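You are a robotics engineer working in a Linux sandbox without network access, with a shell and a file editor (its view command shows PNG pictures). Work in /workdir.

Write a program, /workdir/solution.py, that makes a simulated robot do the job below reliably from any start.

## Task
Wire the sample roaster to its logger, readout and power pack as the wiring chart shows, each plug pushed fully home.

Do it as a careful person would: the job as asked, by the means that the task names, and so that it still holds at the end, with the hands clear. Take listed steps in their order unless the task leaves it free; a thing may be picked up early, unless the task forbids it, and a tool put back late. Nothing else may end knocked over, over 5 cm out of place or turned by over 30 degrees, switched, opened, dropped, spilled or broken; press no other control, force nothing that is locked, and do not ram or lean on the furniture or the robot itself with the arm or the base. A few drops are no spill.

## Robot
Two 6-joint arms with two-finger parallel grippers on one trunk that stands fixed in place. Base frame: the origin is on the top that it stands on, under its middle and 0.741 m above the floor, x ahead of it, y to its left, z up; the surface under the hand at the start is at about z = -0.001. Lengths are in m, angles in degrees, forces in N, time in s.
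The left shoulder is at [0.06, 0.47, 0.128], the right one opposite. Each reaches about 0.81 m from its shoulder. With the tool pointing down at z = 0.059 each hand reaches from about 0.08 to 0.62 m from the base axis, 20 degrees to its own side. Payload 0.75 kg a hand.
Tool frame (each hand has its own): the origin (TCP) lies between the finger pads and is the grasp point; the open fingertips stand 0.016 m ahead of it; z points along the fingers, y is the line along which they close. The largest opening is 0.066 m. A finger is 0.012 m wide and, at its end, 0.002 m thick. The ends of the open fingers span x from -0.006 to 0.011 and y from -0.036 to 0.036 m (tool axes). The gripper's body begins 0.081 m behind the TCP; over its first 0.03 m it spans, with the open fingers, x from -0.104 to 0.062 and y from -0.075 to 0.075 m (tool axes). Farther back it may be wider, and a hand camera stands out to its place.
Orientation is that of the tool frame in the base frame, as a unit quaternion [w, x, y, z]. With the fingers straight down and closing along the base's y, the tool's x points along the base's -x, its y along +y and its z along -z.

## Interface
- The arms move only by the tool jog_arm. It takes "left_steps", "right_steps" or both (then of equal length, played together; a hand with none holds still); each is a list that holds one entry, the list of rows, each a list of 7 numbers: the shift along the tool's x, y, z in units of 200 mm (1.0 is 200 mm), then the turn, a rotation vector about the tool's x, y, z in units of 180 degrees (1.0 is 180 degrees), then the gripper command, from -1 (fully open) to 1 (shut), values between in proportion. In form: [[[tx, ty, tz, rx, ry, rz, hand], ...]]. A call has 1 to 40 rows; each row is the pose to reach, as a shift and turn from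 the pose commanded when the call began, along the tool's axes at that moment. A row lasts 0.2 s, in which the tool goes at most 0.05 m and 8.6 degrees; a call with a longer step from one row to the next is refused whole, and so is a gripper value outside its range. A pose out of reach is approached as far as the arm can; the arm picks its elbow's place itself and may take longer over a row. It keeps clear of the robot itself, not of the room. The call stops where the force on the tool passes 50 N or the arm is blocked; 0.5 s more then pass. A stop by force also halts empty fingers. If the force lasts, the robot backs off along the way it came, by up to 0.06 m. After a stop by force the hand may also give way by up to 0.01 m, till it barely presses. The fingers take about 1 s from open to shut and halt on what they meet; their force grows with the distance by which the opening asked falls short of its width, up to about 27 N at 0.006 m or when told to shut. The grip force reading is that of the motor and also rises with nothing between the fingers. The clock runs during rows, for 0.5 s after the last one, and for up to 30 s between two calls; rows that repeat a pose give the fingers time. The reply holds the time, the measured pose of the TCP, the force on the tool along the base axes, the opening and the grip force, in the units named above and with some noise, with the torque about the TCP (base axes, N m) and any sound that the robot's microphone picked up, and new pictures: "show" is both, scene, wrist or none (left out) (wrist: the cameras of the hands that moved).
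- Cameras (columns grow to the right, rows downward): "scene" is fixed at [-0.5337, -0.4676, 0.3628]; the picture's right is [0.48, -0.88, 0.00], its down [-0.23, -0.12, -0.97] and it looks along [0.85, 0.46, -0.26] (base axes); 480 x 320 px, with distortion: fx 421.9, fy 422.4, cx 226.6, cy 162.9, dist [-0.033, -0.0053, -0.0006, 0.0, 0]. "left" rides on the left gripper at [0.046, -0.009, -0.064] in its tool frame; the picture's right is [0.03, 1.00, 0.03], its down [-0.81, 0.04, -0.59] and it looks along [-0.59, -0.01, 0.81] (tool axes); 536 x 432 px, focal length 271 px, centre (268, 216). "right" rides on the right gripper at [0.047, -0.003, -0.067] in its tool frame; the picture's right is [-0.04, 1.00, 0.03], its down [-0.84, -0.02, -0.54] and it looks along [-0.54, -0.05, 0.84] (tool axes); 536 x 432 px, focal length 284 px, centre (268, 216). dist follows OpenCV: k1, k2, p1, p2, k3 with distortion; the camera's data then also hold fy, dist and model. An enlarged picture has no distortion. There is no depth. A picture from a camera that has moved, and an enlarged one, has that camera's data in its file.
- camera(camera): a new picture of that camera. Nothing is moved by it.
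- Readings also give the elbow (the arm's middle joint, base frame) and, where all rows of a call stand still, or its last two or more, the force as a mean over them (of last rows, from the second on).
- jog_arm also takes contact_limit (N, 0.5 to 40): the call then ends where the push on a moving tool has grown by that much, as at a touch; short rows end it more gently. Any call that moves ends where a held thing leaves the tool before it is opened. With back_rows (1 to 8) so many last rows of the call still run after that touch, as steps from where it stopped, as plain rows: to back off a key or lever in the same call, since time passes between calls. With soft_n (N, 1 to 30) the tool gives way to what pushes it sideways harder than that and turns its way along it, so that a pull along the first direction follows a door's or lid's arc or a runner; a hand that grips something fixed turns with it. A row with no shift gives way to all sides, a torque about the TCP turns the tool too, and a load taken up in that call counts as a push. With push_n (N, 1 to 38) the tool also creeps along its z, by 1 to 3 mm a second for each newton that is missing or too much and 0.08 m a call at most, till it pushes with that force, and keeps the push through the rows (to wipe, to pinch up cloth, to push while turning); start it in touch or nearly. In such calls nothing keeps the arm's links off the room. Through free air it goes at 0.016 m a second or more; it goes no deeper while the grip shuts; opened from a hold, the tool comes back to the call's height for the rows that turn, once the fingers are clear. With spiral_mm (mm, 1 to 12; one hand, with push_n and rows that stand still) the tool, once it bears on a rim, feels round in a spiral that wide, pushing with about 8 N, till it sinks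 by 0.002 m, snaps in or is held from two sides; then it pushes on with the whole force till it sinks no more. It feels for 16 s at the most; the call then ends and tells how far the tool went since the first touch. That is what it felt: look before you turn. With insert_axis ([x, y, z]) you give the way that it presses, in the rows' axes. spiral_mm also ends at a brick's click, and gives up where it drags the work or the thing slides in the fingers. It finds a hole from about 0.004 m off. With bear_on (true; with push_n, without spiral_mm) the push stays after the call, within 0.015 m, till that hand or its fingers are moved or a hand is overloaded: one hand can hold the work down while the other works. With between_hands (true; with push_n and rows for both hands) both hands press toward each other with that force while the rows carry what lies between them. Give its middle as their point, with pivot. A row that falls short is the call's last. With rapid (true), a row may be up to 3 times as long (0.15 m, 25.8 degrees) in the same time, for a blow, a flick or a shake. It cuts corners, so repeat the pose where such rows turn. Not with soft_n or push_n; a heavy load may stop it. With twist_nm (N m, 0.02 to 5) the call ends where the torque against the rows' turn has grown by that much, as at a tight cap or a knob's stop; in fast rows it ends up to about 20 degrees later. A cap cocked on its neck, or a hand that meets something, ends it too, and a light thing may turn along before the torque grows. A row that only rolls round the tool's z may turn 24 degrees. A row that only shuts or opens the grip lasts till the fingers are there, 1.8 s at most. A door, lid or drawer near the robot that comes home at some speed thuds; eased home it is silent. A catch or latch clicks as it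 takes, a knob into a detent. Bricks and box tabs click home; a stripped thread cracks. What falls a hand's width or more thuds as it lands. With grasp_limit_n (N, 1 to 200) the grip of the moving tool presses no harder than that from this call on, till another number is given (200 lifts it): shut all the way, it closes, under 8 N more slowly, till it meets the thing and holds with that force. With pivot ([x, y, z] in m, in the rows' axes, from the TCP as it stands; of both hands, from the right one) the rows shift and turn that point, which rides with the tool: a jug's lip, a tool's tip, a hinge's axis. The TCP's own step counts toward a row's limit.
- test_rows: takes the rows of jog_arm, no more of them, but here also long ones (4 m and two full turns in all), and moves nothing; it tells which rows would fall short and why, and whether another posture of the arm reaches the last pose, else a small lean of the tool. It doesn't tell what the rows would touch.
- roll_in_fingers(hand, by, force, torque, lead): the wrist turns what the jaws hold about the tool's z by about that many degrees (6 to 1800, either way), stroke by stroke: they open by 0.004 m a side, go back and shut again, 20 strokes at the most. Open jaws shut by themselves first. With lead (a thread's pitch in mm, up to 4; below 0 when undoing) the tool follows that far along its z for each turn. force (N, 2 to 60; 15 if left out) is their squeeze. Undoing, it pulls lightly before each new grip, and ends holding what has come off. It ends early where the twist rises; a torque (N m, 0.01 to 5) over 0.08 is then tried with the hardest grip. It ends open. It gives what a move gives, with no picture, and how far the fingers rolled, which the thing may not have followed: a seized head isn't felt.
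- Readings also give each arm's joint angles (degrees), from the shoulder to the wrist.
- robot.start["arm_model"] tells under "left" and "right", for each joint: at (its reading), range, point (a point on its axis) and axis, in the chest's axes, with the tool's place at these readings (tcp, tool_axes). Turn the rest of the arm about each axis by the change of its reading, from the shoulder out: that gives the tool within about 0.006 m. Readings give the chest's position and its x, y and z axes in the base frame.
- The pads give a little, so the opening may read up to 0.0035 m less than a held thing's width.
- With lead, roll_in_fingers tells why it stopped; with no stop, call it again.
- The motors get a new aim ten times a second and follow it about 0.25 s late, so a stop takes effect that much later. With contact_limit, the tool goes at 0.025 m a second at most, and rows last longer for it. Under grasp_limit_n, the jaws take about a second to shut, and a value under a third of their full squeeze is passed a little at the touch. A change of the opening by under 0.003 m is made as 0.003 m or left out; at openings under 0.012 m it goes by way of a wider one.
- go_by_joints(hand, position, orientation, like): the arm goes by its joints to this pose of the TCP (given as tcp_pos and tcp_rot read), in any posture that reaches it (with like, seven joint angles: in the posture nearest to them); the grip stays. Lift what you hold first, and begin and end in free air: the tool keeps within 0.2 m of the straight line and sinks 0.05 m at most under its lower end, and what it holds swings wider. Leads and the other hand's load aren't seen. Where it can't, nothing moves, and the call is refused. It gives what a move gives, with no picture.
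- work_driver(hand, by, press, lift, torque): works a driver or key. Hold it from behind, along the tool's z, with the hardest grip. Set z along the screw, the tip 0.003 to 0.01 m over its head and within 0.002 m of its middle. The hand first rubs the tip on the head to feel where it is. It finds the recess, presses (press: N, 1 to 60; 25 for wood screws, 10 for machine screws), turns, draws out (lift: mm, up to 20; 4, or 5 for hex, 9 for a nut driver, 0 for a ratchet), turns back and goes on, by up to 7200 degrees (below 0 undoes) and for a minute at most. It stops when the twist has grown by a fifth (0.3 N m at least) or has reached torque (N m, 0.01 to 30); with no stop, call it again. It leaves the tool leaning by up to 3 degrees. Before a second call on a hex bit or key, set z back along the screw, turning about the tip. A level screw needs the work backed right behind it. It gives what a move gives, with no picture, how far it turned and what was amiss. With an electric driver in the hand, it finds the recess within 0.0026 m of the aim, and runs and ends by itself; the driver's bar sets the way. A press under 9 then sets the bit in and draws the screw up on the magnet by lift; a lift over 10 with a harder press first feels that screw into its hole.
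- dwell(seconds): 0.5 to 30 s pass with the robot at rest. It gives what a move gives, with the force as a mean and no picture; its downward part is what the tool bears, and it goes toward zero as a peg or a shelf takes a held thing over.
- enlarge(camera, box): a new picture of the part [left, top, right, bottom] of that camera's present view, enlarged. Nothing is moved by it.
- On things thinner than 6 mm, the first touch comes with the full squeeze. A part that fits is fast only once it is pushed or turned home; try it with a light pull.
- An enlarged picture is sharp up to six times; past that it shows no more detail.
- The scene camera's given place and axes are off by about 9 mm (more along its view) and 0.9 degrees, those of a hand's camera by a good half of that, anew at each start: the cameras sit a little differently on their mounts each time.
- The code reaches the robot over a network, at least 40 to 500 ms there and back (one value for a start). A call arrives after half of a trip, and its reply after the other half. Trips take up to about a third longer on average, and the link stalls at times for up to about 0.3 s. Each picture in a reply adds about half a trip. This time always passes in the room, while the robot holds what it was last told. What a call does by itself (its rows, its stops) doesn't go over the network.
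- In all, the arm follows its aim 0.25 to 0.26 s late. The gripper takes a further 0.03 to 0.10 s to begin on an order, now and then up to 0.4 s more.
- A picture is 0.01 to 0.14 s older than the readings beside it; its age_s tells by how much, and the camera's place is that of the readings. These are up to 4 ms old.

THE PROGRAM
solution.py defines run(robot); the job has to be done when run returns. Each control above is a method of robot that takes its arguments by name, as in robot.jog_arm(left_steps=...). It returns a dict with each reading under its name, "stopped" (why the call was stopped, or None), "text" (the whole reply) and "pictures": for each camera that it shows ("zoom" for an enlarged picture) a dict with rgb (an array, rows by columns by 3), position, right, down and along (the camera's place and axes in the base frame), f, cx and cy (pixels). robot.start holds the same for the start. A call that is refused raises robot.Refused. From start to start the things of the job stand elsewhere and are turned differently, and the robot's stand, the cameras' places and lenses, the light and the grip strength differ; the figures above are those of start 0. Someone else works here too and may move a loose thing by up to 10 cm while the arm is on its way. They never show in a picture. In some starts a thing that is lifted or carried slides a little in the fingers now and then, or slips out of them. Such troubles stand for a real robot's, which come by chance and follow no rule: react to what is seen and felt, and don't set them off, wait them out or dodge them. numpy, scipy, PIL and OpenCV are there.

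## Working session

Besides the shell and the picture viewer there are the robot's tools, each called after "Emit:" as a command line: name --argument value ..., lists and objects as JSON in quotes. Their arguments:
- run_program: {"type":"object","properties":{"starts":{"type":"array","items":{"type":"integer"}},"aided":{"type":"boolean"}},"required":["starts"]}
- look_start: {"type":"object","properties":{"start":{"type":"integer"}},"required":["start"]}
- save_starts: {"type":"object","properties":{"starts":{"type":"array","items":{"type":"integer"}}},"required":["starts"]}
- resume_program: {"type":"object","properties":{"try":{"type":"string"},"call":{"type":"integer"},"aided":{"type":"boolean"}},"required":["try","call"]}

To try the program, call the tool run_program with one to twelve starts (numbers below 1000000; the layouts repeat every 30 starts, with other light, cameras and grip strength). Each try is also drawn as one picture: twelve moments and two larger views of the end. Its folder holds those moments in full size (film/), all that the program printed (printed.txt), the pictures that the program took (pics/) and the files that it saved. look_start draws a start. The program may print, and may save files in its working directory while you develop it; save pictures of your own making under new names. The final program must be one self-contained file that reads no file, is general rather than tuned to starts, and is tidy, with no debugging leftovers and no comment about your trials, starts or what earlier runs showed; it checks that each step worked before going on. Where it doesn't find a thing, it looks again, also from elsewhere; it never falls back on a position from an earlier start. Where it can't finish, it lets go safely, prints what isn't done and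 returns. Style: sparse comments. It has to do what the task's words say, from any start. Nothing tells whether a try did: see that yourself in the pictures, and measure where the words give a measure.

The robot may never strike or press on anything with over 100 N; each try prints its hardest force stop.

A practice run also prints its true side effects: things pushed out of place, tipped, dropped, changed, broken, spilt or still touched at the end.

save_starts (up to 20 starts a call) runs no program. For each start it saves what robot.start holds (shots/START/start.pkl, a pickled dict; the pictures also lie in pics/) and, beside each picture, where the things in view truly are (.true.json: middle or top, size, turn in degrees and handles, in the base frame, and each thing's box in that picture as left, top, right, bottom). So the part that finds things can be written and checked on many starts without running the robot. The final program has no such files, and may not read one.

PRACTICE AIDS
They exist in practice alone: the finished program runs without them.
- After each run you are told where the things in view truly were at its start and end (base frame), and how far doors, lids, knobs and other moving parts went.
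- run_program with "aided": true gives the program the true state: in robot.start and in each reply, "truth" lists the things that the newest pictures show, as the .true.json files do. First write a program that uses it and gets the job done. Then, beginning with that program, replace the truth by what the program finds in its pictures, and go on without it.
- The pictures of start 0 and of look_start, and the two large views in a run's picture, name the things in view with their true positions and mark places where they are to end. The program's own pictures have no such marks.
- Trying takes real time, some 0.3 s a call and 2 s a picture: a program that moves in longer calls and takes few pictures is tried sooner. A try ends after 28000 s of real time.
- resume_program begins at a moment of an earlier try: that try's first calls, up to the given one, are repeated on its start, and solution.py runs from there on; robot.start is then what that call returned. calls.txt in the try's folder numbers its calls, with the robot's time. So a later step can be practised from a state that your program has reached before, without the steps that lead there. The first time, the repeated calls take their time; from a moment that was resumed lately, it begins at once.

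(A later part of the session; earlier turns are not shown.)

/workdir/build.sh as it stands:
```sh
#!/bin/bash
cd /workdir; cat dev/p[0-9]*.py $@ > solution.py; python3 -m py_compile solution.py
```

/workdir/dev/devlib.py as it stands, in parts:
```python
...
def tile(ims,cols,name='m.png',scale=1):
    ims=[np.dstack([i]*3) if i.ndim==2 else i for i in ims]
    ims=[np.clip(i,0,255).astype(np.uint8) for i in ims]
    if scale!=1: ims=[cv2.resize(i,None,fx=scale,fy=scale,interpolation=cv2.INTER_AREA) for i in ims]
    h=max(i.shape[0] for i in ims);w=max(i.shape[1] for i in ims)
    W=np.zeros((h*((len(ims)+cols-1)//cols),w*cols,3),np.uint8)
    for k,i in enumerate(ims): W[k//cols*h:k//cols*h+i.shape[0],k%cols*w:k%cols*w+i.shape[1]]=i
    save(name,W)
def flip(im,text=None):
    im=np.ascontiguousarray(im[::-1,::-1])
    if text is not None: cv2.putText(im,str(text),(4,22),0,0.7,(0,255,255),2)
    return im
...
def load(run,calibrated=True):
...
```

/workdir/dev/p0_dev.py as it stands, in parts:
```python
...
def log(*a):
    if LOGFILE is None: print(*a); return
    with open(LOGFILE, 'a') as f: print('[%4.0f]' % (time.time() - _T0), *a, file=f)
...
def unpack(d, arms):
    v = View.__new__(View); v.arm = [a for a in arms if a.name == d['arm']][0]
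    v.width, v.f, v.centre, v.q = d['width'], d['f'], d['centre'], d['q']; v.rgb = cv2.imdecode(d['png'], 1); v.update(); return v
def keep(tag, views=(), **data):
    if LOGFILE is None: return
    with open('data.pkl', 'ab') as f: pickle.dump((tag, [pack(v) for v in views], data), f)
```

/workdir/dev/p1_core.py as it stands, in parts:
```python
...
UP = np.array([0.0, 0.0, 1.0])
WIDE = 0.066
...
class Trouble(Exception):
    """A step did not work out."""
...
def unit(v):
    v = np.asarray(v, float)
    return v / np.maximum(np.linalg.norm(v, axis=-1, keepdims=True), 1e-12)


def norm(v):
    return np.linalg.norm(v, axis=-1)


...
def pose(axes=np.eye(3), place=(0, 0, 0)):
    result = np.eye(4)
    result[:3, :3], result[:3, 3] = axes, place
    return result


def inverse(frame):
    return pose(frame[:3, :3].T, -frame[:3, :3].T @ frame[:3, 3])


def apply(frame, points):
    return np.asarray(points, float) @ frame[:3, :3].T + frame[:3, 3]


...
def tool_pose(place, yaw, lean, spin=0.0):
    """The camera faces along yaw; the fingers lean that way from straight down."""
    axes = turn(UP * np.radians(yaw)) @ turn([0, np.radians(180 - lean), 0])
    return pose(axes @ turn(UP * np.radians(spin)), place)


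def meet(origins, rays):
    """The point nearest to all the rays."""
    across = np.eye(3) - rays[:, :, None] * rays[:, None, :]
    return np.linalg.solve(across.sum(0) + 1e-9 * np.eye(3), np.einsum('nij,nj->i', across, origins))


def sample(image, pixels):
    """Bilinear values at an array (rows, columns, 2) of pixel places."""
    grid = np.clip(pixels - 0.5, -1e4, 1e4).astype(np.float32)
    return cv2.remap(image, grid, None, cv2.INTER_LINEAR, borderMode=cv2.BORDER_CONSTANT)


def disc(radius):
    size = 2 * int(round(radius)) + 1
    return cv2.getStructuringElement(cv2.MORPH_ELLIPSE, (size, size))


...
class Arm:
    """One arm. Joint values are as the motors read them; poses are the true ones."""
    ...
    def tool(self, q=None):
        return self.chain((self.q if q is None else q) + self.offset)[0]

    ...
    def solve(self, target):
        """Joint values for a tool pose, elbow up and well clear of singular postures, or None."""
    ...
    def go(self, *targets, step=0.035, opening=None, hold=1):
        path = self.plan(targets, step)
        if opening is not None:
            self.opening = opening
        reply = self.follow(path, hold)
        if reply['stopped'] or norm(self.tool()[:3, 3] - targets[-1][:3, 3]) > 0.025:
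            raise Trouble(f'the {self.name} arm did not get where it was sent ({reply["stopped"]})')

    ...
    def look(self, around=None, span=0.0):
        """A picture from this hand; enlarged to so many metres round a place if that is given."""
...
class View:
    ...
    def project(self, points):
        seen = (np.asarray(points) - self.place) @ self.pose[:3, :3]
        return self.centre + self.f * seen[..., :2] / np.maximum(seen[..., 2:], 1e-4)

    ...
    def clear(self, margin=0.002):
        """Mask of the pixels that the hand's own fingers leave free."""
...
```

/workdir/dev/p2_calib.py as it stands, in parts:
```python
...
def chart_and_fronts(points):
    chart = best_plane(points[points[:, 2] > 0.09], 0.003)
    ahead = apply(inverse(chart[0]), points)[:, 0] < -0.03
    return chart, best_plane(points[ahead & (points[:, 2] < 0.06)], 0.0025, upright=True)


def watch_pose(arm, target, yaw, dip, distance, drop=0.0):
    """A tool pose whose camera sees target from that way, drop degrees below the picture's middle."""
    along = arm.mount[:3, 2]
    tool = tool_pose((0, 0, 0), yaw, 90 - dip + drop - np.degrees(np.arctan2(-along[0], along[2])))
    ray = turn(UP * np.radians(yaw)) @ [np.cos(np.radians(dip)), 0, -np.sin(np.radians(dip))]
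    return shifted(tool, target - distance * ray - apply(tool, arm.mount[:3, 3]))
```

View /workdir/tmp/m.png

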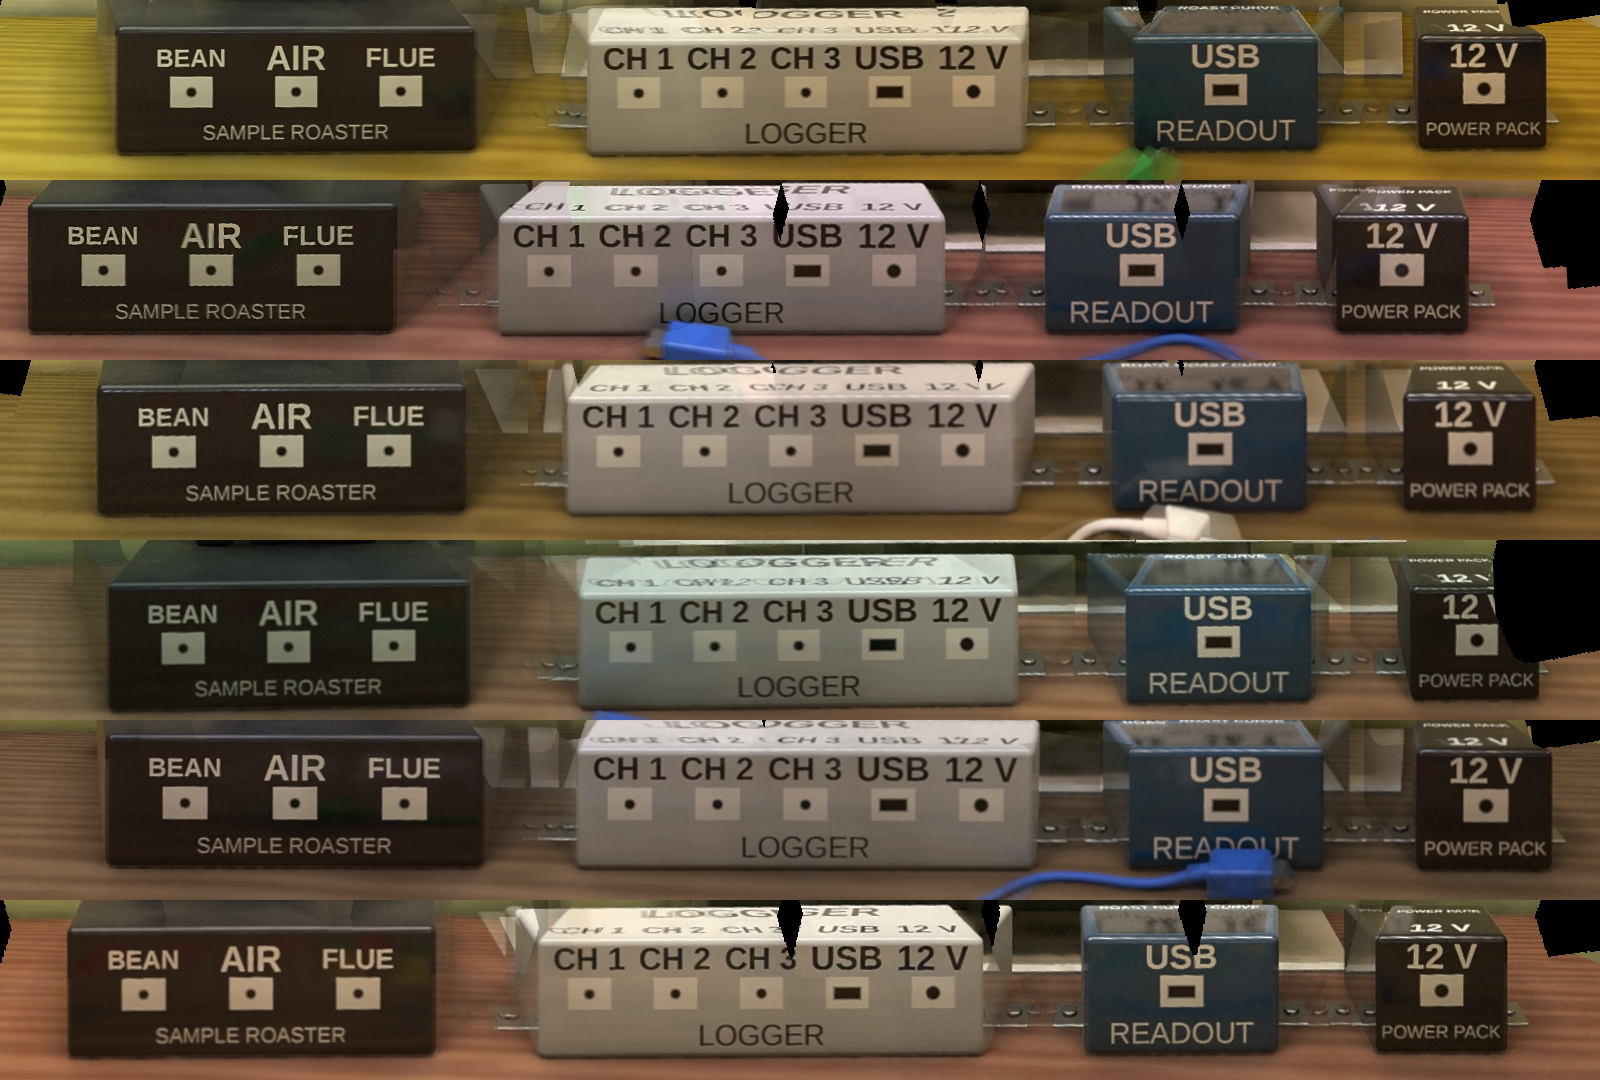

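View /workdir/tmp/m2.png

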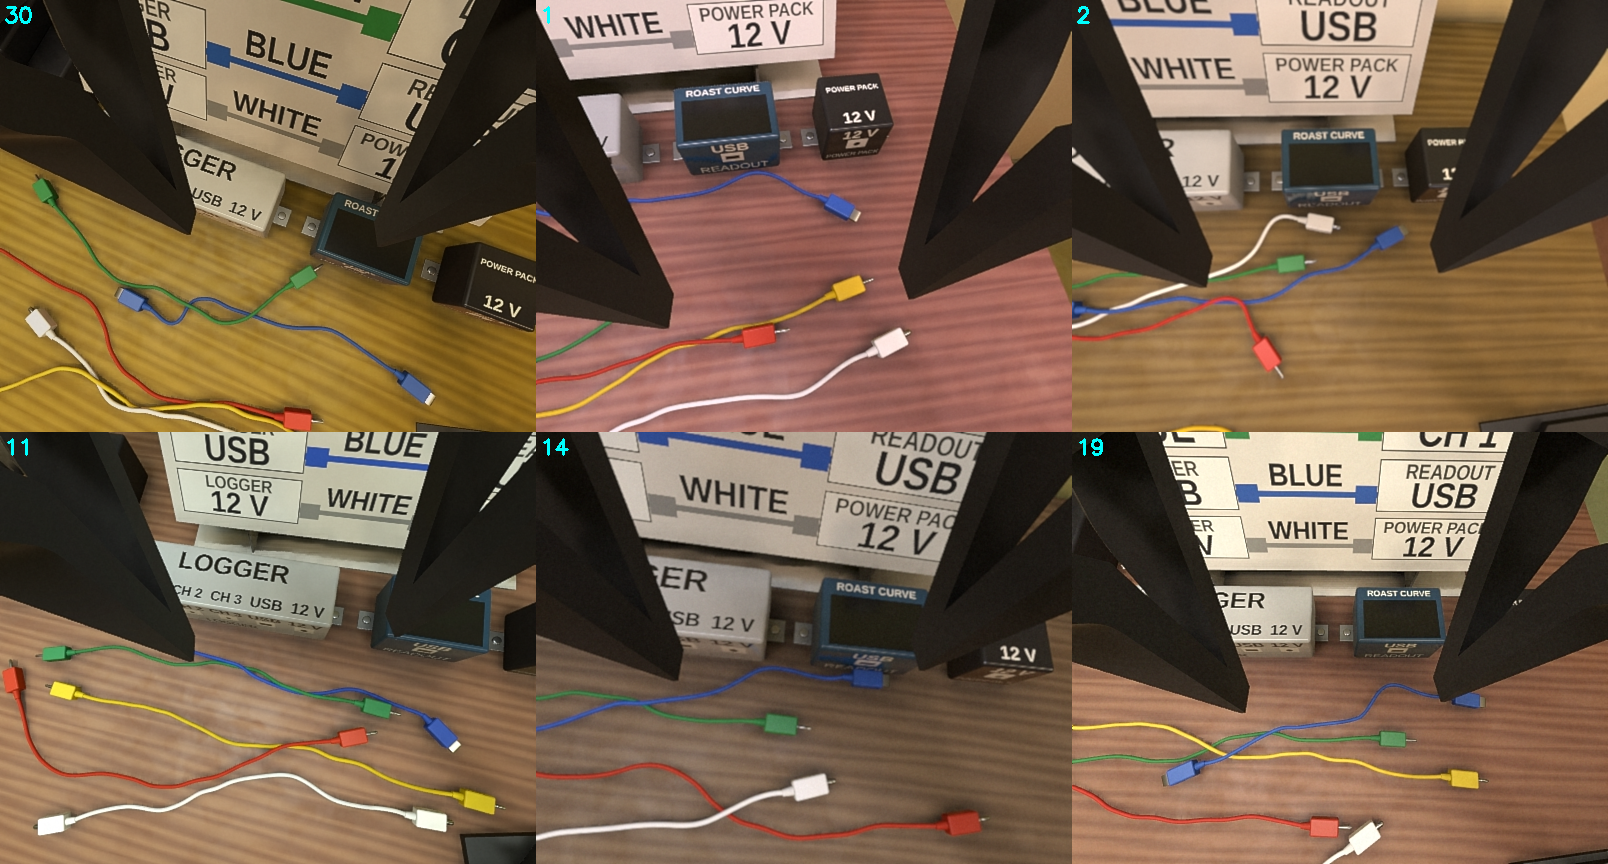

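```bash
cd /workdir
cat > dev/p3_panel.py <<'EOF'


# ---------------------------------------------------------------- sockets and chart

COLOURS = ('red', 'yellow', 'green', 'blue', 'white')
# Width and height of the dark mouth of each kind of socket.
MOUTHS = {'jack': (0.0048, 0.0048), 'barrel': (0.0068, 0.0068), 'usb': (0.0135, 0.006)}


def plane_grid(frame, left, right, top, bottom, step):
    y, z = np.meshgrid(np.arange(left, right, -step), np.arange(top, bottom, -step))
    return apply(frame, np.dstack([np.zeros_like(y), y, z]))


def mosaic(views, grid):
    """The plane of a grid as the nearest and squarest views show it, and where any of them does."""
    normal = unit(np.cross(grid[0, 1] - grid[0, 0], grid[1, 0] - grid[0, 0]))
    total, weights = np.zeros(grid.shape), np.zeros(grid.shape[:2])
    for view in views:
        pixels, arrow = view.project(grid), grid - view.place
        free = cv2.erode(view.clear(0.003), disc(2), borderValue=0)
        weight = sample(free, pixels) * (np.abs(arrow @ normal) / norm(arrow) ** 2) ** 8
        total += sample(view.rgb, pixels) * weight[..., None]
        weights += weight
    return (total / np.maximum(weights, 1e-30)[..., None]).astype(np.float32), weights > 0


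def colour_classes(rgb):
    """Index into COLOURS for white-balanced colours."""
    hue, saturation, _ = cv2.split(cv2.cvtColor(np.float32(rgb), cv2.COLOR_RGB2HSV))
    return np.where(saturation < 0.3, 4, np.digitize(hue, [22, 75, 180, 290]) % 4)


def word_image(ink, low, high):
    """The letters between low and high pixels tall, cut out and brought to one size."""
    marks = (ink > np.mean(np.percentile(ink, [30, 97]))).astype(np.uint8)
    boxes = [(x, y, x + w, y + h) for x, y, w, h, area in cv2.connectedComponentsWithStats(marks)[2][1:]
             if low < h < high and area > 0.2 * w * h and w > 0.12 * h and 0 < x and x + w < ink.shape[1]]
    if not boxes:
        return None
    boxes = np.array(boxes)
    top, bottom = np.median(boxes[:, [1, 3]], axis=0).astype(int)
    word = cv2.resize(ink[top:bottom, boxes[:, 0].min():boxes[:, 2].max()], (72, 24), interpolation=cv2.INTER_AREA)
    word = cv2.GaussianBlur(word, (0, 0), 1.2).ravel()
    return unit(word - word.mean())


def mouth_template(kind, step):
    y, z = np.meshgrid(*(np.arange(-n, n + 1) * step for n in (round(0.009 / step), round(0.0062 / step))))
    wide, high = np.array(MOUTHS[kind]) / 2
    outside = np.maximum(np.abs(y) - wide, np.abs(z) - high) if kind == 'usb' else np.hypot(y, z) - wide
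    return np.tanh(outside / 0.0005).astype(np.float32)


class Socket:
    """frame: the middle of the mouth, with x going in."""

    def __init__(self, frame, kind):
        self.frame, self.kind = frame, kind
        self.word = self.colour = None
        self.filled = False

    @property
    def place(self):
        return self.frame[:3, 3]

    def sight(self, view, reach=0.005):
        """Where the mouth appears to lie in the socket's plane, or None if it is hidden."""
        step = 0.0002
        grid = plane_grid(self.frame, 0.009 + reach, -0.009 - reach, 0.0062 + reach, -0.0062 - reach, step)
        pixels, template = view.project(grid), mouth_template(self.kind, step)
        if sample(view.clear(), pixels)[20:-20, 20:-20].mean() < 0.98:
            return None
        match = cv2.matchTemplate(sample(view.rgb, pixels).mean(2, dtype=np.float32), template, cv2.TM_CCOEFF_NORMED)
        if match.max() < 0.8:
            return None
        row, column = np.array(ndimage.center_of_mass(np.maximum(match - match.max() + 0.05, 0))) + np.array(template.shape) // 2
        return grid[0, 0] + row * (grid[1, 0] - grid[0, 0]) + column * (grid[0, 1] - grid[0, 0])


def find_sockets(views, fronts):
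    step = 0.0005
    grid = plane_grid(fronts, 0.6, -0.6, 0.065, 0.0, step)
    grey = mosaic(views, grid)[0].mean(2)
    hits = []
    for kind in MOUTHS:
        template = mouth_template(kind, step)
        match = cv2.matchTemplate(grey, template, cv2.TM_CCOEFF_NORMED)
        for row, column in np.argwhere((match > 0.75) & (match == ndimage.maximum_filter(match, 21))):
            hits.append((match[row, column], kind, grid[row + len(template) // 2, column + template.shape[1] // 2]))
    sockets = []
    for _, kind, place in sorted(hits, key=lambda hit: -hit[0]):
        if any(norm(place - other.place) < 0.025 for other in sockets):
            continue
        socket = Socket(pose(fronts[:3, :3], place), kind)
        sights = [(view.place, socket.sight(view)) for view in views if norm(view.place - place) < 0.3]
        sights = np.array([sight for sight in sights if sight[1] is not None])
        if len(sights) >= 2:
            socket.frame[:3, 3] = meet(sights[:, 0], unit(sights[:, 1] - sights[:, 0]))
            label, seen = mosaic(views, plane_grid(socket.frame, 0.022, -0.022, 0.0255, 0.009, 0.0003))
            label = label.mean(2)
            ground = np.median(np.r_[label[:, :4], label[:, -4:]])
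            socket.word = word_image(label if label.mean() > ground else -label, 22, 54)
            if seen.mean() > 0.97 and socket.word is not None:
                sockets.append(socket)
    level = np.median([socket.place[2] for socket in sockets] or [0])
    return sorted((socket for socket in sockets if abs(socket.place[2] - level) < 0.005),
                  key=lambda socket: -socket.place @ fronts[:3, 1])


def read_chart(views, chart):
    """One (colour, left word, right word) for each line of the chart."""
    step = 0.0005
    grid = plane_grid(chart, 0.28, -0.28, 0.22, -0.18, step)
    sheet = np.zeros(grid.shape, np.float32)
    best = np.zeros(grid.shape[:2])
    for view in views:
        part, seen = mosaic([view], grid)
        paper = cv2.resize(cv2.morphologyEx(cv2.blur(part, (5, 5))[::4, ::4], cv2.MORPH_CLOSE, disc(9)), part.shape[1::-1])
        arrow = grid - view.place
        merit = seen * np.abs(arrow @ chart[:3, 0]) / norm(arrow) ** 2
        sheet[merit > best] = (part / np.maximum(paper, 1))[merit > best]
        best = np.maximum(best, merit)
    # A line is drawn as two blocks of the lead's colour with a bar between them.
    marked = ((sheet.min(2) < 0.82) & (best > 0)).astype(np.uint8)
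    bars = cv2.morphologyEx(marked, cv2.MORPH_OPEN, np.ones((7, 61), np.uint8))
    bars |= cv2.morphologyEx(marked, cv2.MORPH_OPEN, np.ones((21, 21), np.uint8))
    _, labels, boxes, _ = cv2.connectedComponentsWithStats(bars)
    lines = []
    for number, (x, y, w, h, _) in enumerate(boxes):
        if 0.09 < w * step < 0.2 and 0.01 < h * step < 0.025 and x > 0.9 * w:
            colour = COLOURS[colour_classes(np.median(sheet[labels == number], axis=0)[None, None])[0, 0]]
            ink = 1 - sheet[max(y - h // 2, 0):y + h + h // 2].mean(2)
            words = [word_image(ink[:, a:b], 0.9 * h, 1.9 * h)
                     for a, b in ((x - int(0.85 * w), x - 8), (x + w + 8, x + int(1.85 * w)))]
            if all(word is not None for word in words):
                lines.append((colour, *words))
    read_chart.sheet = sheet, bars
    return lines


def assign(lines, sockets):
    """Gives each socket its lead's colour by matching the chart's words with the sockets' labels."""
    if sorted(line[0] for line in lines) != sorted(COLOURS):
        raise Trouble('the wiring chart could not be read')
    if len(sockets) < 2 * len(lines):
        raise Trouble('not all of the sockets were found')
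    likeness = np.array([[word @ socket.word for socket in sockets] for line in lines for word in line[1:]])
    words, chosen = linear_sum_assignment(-likeness)
    log('assign', likeness[words, chosen].round(2), chosen)
    ends = [sockets[k] for k in chosen]
    if likeness[words, chosen].min() < 0.6 or any(a.kind != b.kind for a, b in zip(ends[::2], ends[1::2])):
        raise Trouble('the chart and the labels do not match')
    for k, socket in enumerate(ends):
        socket.colour = lines[k // 2][0]
    assign.likeness = likeness
    return [socket for socket in sockets if socket in ends]
EOF
cat > tmp/t3.py <<'EOF'
import sys; sys.path.insert(0,'dev')
from devlib import *
ims=[]
for s in (30,1,2,11,14,19):
    arms,R=load(f'runs/008_start{s}');D={t:(v,d) for t,v,d in R}
    (c,cp),(f,fp)=chart_and_fronts(D['cal'][1]['points'])
    t=time.time();S=find_sockets(D['near'][0]+D['first'][0],f);t1=time.time()
    L=read_chart(D['first'][0]+[v[0] for t,v,d in R if t=='fingers'],c);ims.append(np.hstack([read_chart.sheet[0]*230,np.dstack([read_chart.sheet[1]*255]*3)]))
    print(s,t1-t,time.time()-t1,[x.kind[0] for x in S],[l[0] for l in L])
    print((apply(inverse(f),[x.place for x in S])*1000).round(1).T)
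    try: assign(L,S);print(assign.likeness[1:6:2,3:6].round(2).tolist())
    except Trouble as e: print(e)
tile(ims,2,scale=0.33)
EOF
python3 tmp/t3.py
```

```text
30 0.9509692192077637 1.424375295639038 ['j', 'j', 'j', 'j', 'j', 'j', 'u', 'b', 'u', 'b'] ['yellow', 'green', 'blue', 'white']
[[  -0.6   -0.3    0.2   -1.9   -1.4   -0.9   -0.5   -0.3    0.5    1.1]
 [ 239.4  187.   134.8   16.   -25.8  -67.7 -109.6 -151.5 -277.8 -407.3]
 [  29.3   29.4   29.4   29.6   29.5   29.5   29.4   29.6   29.9   30.2]]
the wiring chart could not be read
1 0.8366856575012207 1.3760344982147217 ['j', 'j', 'j', 'j', 'j', 'j', 'u', 'b'] ['red', 'yellow', 'green', 'white']
[[  0.8   0.5   0.7  -1.   -0.8   1.1  -0.4   2.2]
 [424.2 370.4 316.5 201.1 158.1 114.7  72.1  28.7]
 [ 29.5  29.8  29.8  30.   30.   29.1  29.7  28.5]]
the wiring chart could not be read
2 0.8800923824310303 1.3209168910980225 ['j', 'j', 'j', 'j', 'j', 'j', 'u', 'b', 'u', 'b'] ['red', 'yellow', 'green', 'white']
[[  -0.8   -0.5   -0.4   -1.3   -0.9   -1.    -0.6   -0.4   -0.3    0.1]
 [ 281.7  228.   174.3   59.4   16.5  -26.4  -69.4 -112.5 -236.5 -366.4]
 [  29.6   29.7   29.8   30.1   30.    30.2   30.1   30.    30.4   30.7]]
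the wiring chart could not be read
11 0.914008378982544 1.3789167404174805 ['j', 'j', 'j', 'j', 'j', 'j', 'u', 'b', 'u', 'b'] ['red', 'yellow', 'green', 'blue', 'white']
[[  -0.6   -0.1    0.2   -1.7   -1.2   -1.    -0.5   -0.3    0.9    0.9]
 [ 195.3  142.7   90.1  -28.2  -70.4 -112.5 -154.5 -196.7 -322.5 -452. ]
 [  21.6   21.8   22.    22.6   22.6   22.9   23.    23.2   23.6   24.5]]
assign [0.89 0.9  0.96 0.89 0.83 0.48 0.98 0.98 0.99 0.08] [0 4 1 5 2 3 6 8 7 9]
the chart and the labels do not match
14 0.9022891521453857 1.3259098529815674 ['j', 'j', 'j', 'j', 'j', 'j', 'u', 'b', 'u', 'b'] ['red', 'yellow', 'green', 'blue', 'white']
[[  -0.4   -0.4   -0.5   -0.4   -0.4   -0.5   -0.2   -0.3   -0.7   -0.8]
 [ 263.5  208.7  153.8   41.1   -2.8  -46.6  -90.5 -134.5 -257.  -386.7]
 [  33.8   33.6   33.6   33.1   33.    33.1   32.9   32.9   32.8   32.6]]
assign [0.9  0.96 0.98 0.91 0.86 0.98 0.99 0.91 0.96 0.99] [0 4 1 5 2 3 6 8 9 7]
[[0.85, 0.96, 0.91], [0.8, 0.84, 0.91], [0.98, 0.86, 0.83]]
19 0.8597970008850098 1.3560197353363037 ['j', 'j', 'j', 'j', 'j', 'j', 'u', 'b', 'u', 'b'] ['red', 'yellow', 'green', 'blue', 'white']
[[  -0.6   -0.3   -0.2   -1.1   -0.9   -0.8   -0.6   -0.5    0.1    0.6]
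 [ 229.4  175.8  122.2    6.5  -36.4  -79.4 -122.4 -165.3 -289.6 -419.6]
 [  28.2   28.4   28.5   28.6   28.7   28.8   28.9   29.    29.2   29.5]]
assign [0.9  0.99 0.94 0.98 0.96 0.98 0.98 0.97 0.99 0.97] [0 4 1 5 2 3 6 8 7 9]
[[0.84, 0.99, 0.9], [0.83, 0.9, 0.98], [0.98, 0.85, 0.82]]
```

View /workdir/tmp/m.png

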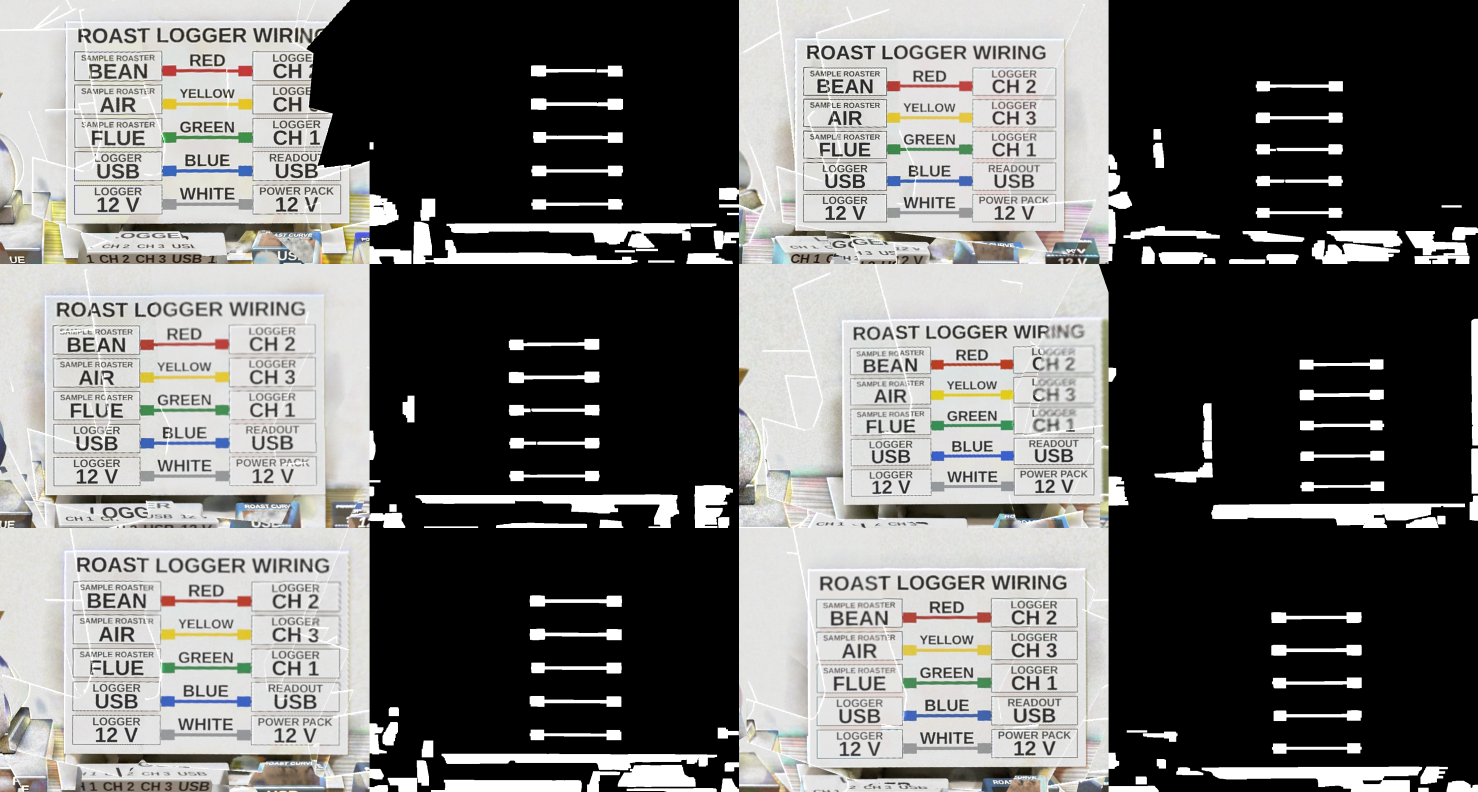

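```bash
cd /workdir; python3 - <<'EOF'
s=open('dev/p3_panel.py').read()
s=s.replace("merit = seen * np.abs","merit = cv2.erode(seen.astype(np.uint8), disc(5)) * np.abs")
open('dev/p3_panel.py','w').write(s)
EOF
cat > dev/xload.py <<'EOF'

def park(arm): arm.go(tool_pose((0.24, arm.side * 0.36, 0.2), -arm.side * 20, -5))
def xload(robot):
    import glob
    keep('start', start=robot.start)
    arms = [Arm(robot, n) for n in ('left', 'right')]
    for fn in sorted(glob.glob('/workdir/runs/008_*/data.pkl')):
        with open(fn, 'rb') as f:
            if pickle.load(f)[2]['start']['left_tcp_pos'] != robot.start['left_tcp_pos']: continue
            D = {}
            while 'cal' not in D:
                t, v, d = pickle.load(f); D[t] = v, d
            break
    for a, (o, m) in zip(arms, D['cal'][1]['cal']): a.offset, a.mount = o, m
    keep('cal', **D['cal'][1])
    (c, cp), (f, fp) = chart_and_fronts(D['cal'][1]['points'])
    return arms, f, find_sockets([unpack(x, arms) for x in D['near'][0]], f)
EOF
cat > dev/main_x.py <<'EOF'
def run(robot):
    (left, right), fr, S = xload(robot)
    for yaw in (0, -90):
        left.go(tool_pose((0.3, 0.1, 0.12), yaw, 0), opening=0.016)
        c = apply(left.tool(), [0, 0, -0.04])
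        right.go(watch_pose(right, c, 90, 12, 0.3, 8)); 
        keep('side', [right.look(c + 0.03 * UP, 0.24), right.look(c - 0.03 * UP, 0.07)], tool=left.tool(), width=left.width)
    left.opening = WIDE; park(left)
    right.go(tool_pose((0.25, -0.2, 0.15), 0, 0))
    for t in robot.start['truth']:
        if 'plug' in t['name'] and t['centre'][1] < -0.1 and t['name'][0] in 'rbw':
            c = np.array(t['centre']); vs = []
            for dy, dip in ((0, 50), (45, 35), (90, 30), (90, 88), (140, 40)):
                T = watch_pose(right, c, t['yaw'] + 90 + dy, dip, 0.17, 12)
                if right.solve(T) is None or T[2, 3] < 0.04 or apply(inverse(fr), T[:3, 3])[0] > -0.03 and T[2, 3] < 0.075: continue
                right.go(T); vs.append(right.look(c, 0.055))
            keep('plug', vs, truth=t)
EOF
./build.sh dev/xload.py dev/main_x.py
```

```text
(no output)
```

Emit:
run_program --starts '[19]' --aided true

```text
start 19: the program ran to its end; ended at 81 s after 40 calls; force stops 0; side effects: none; picture: runs/009_start19/film.png
truly, at the start (base frame, m): red lead middle [0.272, 0.048, -0.003]; red plug middle [0.347, 0.267, 0.001], turned -28.0 degrees; red plug middle [0.223, -0.18, 0.001], turned 171.0 degrees; yellow lead middle [0.307, -0.108, -0.002]; yellow plug middle [0.354, 0.119, 0.001], turned -3.0 degrees; yellow plug middle [0.251, -0.335, 0.001], turned 168.0 degrees; green lead middle [0.313, -0.071, -0.003]; green plug middle [0.319, 0.122, 0.001], turned -6.0 degrees; green plug middle [0.3, -0.265, 0.001], turned 170.0 degrees; blue lead middle [0.331, -0.197, -0.001]; blue plug middle [0.292, -0.033, 0.002], turned 17.0 degrees; blue plug middle [0.335, -0.357, 0.001], turned 164.0 degrees; white lead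 middle [0.153, -0.027, -0.003]; white plug middle [0.21, -0.218, 0.001], turned -153.0 degrees; wiring chart middle [0.582, -0.2, 0.157], turned -96.0 degrees; tube cap middle [0.312, 0.346, 0.002], turned -97.0 degrees
truly, at the end (base frame, m): red lead middle [0.272, 0.048, -0.003]; red plug middle [0.347, 0.267, 0.001], turned -28.0 degrees; red plug middle [0.223, -0.18, 0.001], turned 171.0 degrees; yellow lead middle [0.307, -0.108, -0.002]; yellow plug middle [0.354, 0.119, 0.001], turned -3.0 degrees; yellow plug middle [0.251, -0.335, 0.001], turned 168.0 degrees; green lead middle [0.313, -0.071, -0.003]; green plug middle [0.319, 0.122, 0.001], turned -6.0 degrees; green plug middle [0.3, -0.265, 0.001], turned 170.0 degrees; blue lead middle [0.331, -0.197, -0.001]; blue plug middle [0.292, -0.033, 0.002], turned 17.0 degrees; blue plug middle [0.335, -0.357, 0.001], turned 164.0 degrees; white lead middle [0.153, -0.027, -0.003]; white plug middle [0.21, -0.218, 0.001], turned -153.0 degrees; tube cap middle [0.208, 0.37, 0.002], turned -100.0 degrees; tube cap middle [0.312, 0.346, 0.002], turned -97.0 degrees
```

```bash
cd /workdir; cat > tmp/t4.py <<'EOF'
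import sys; sys.path.insert(0,'dev')
from devlib import *
arms,R=load(19);ims=[]
for k,(t,V,d) in enumerate([r for r in R if r[0]=='side']):
    for v,(a,z0,z1,g) in zip(V,((.11,-.19,.03,.02),(.04,-.055,.025,.005))):
        u,z=np.meshgrid(np.linspace(-a,a,600),np.linspace(z0,z1,600))
        P=np.dstack([u,0*u-.008,z] if k==0 else [0*u-.006,u,z])
        im=(255*(sample(v.rgb,v.project(apply(d['tool'],P)))/255)**.6).astype(np.uint8)
        for x in np.arange(-.2,.2,g):
            c=int((x+a)/2/a*600);r=int((x-z0)/(z1-z0)*600)
            if 0<=c<600: im[::4,c]=(0,255,255);cv2.putText(im,'%d'%round(x*1000),(c,10),0,.35,(255,0,0))
            if 0<=r<600: im[r,::4]=(0,255,255);cv2.putText(im,'%d'%round(x*1000),(0,r),0,.35,(255,0,0))
        ims.append(im)
tile(ims,2)
EOF
python3 tmp/t4.py
```

```text
(no output)
```

View /workdir/tmp/m.png

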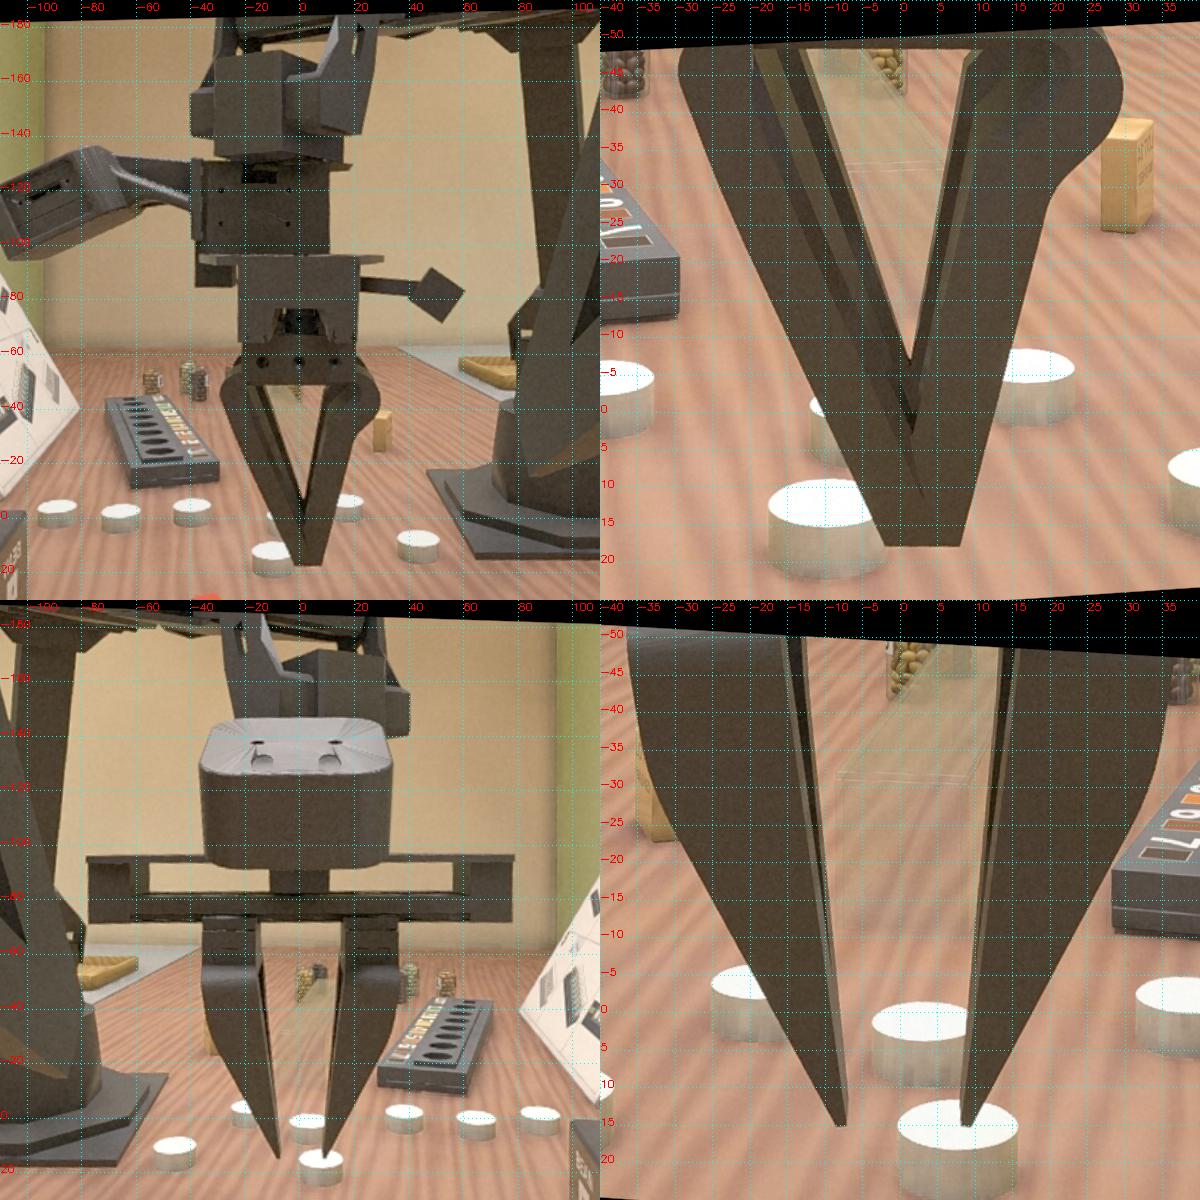

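```bash
cd /workdir
cat > tmp/t5.py <<'EOF'
import sys; sys.path.insert(0,'dev')
from devlib import *
arms,R=load('runs/009_start19');ims=[]
for t,V,d in R:
    if t=='plug':
        print(d['truth'],len(V))
        row=[flip(v.rgb) for v in V];ims+=row+[row[0]*0]*(5-len(row))
tile(ims,5,scale=0.62)
EOF
python3 tmp/t5.py
```

```text
{'name': 'red plug', 'centre': [0.223, -0.18, 0.001], 'size': [0.017, 0.013, 0.053], 'yaw': 171.0, 'tilt': 90, 'foot_top_z': [-0.005, 0.007]} 5
{'name': 'blue plug', 'centre': [0.335, -0.357, 0.001], 'size': [0.017, 0.013, 0.048], 'yaw': 164.0, 'tilt': 90, 'foot_top_z': [-0.005, 0.007]} 5
{'name': 'white plug', 'centre': [0.21, -0.218, 0.001], 'size': [0.017, 0.013, 0.048], 'yaw': -153.0, 'tilt': 90, 'foot_top_z': [-0.005, 0.007]} 5
```

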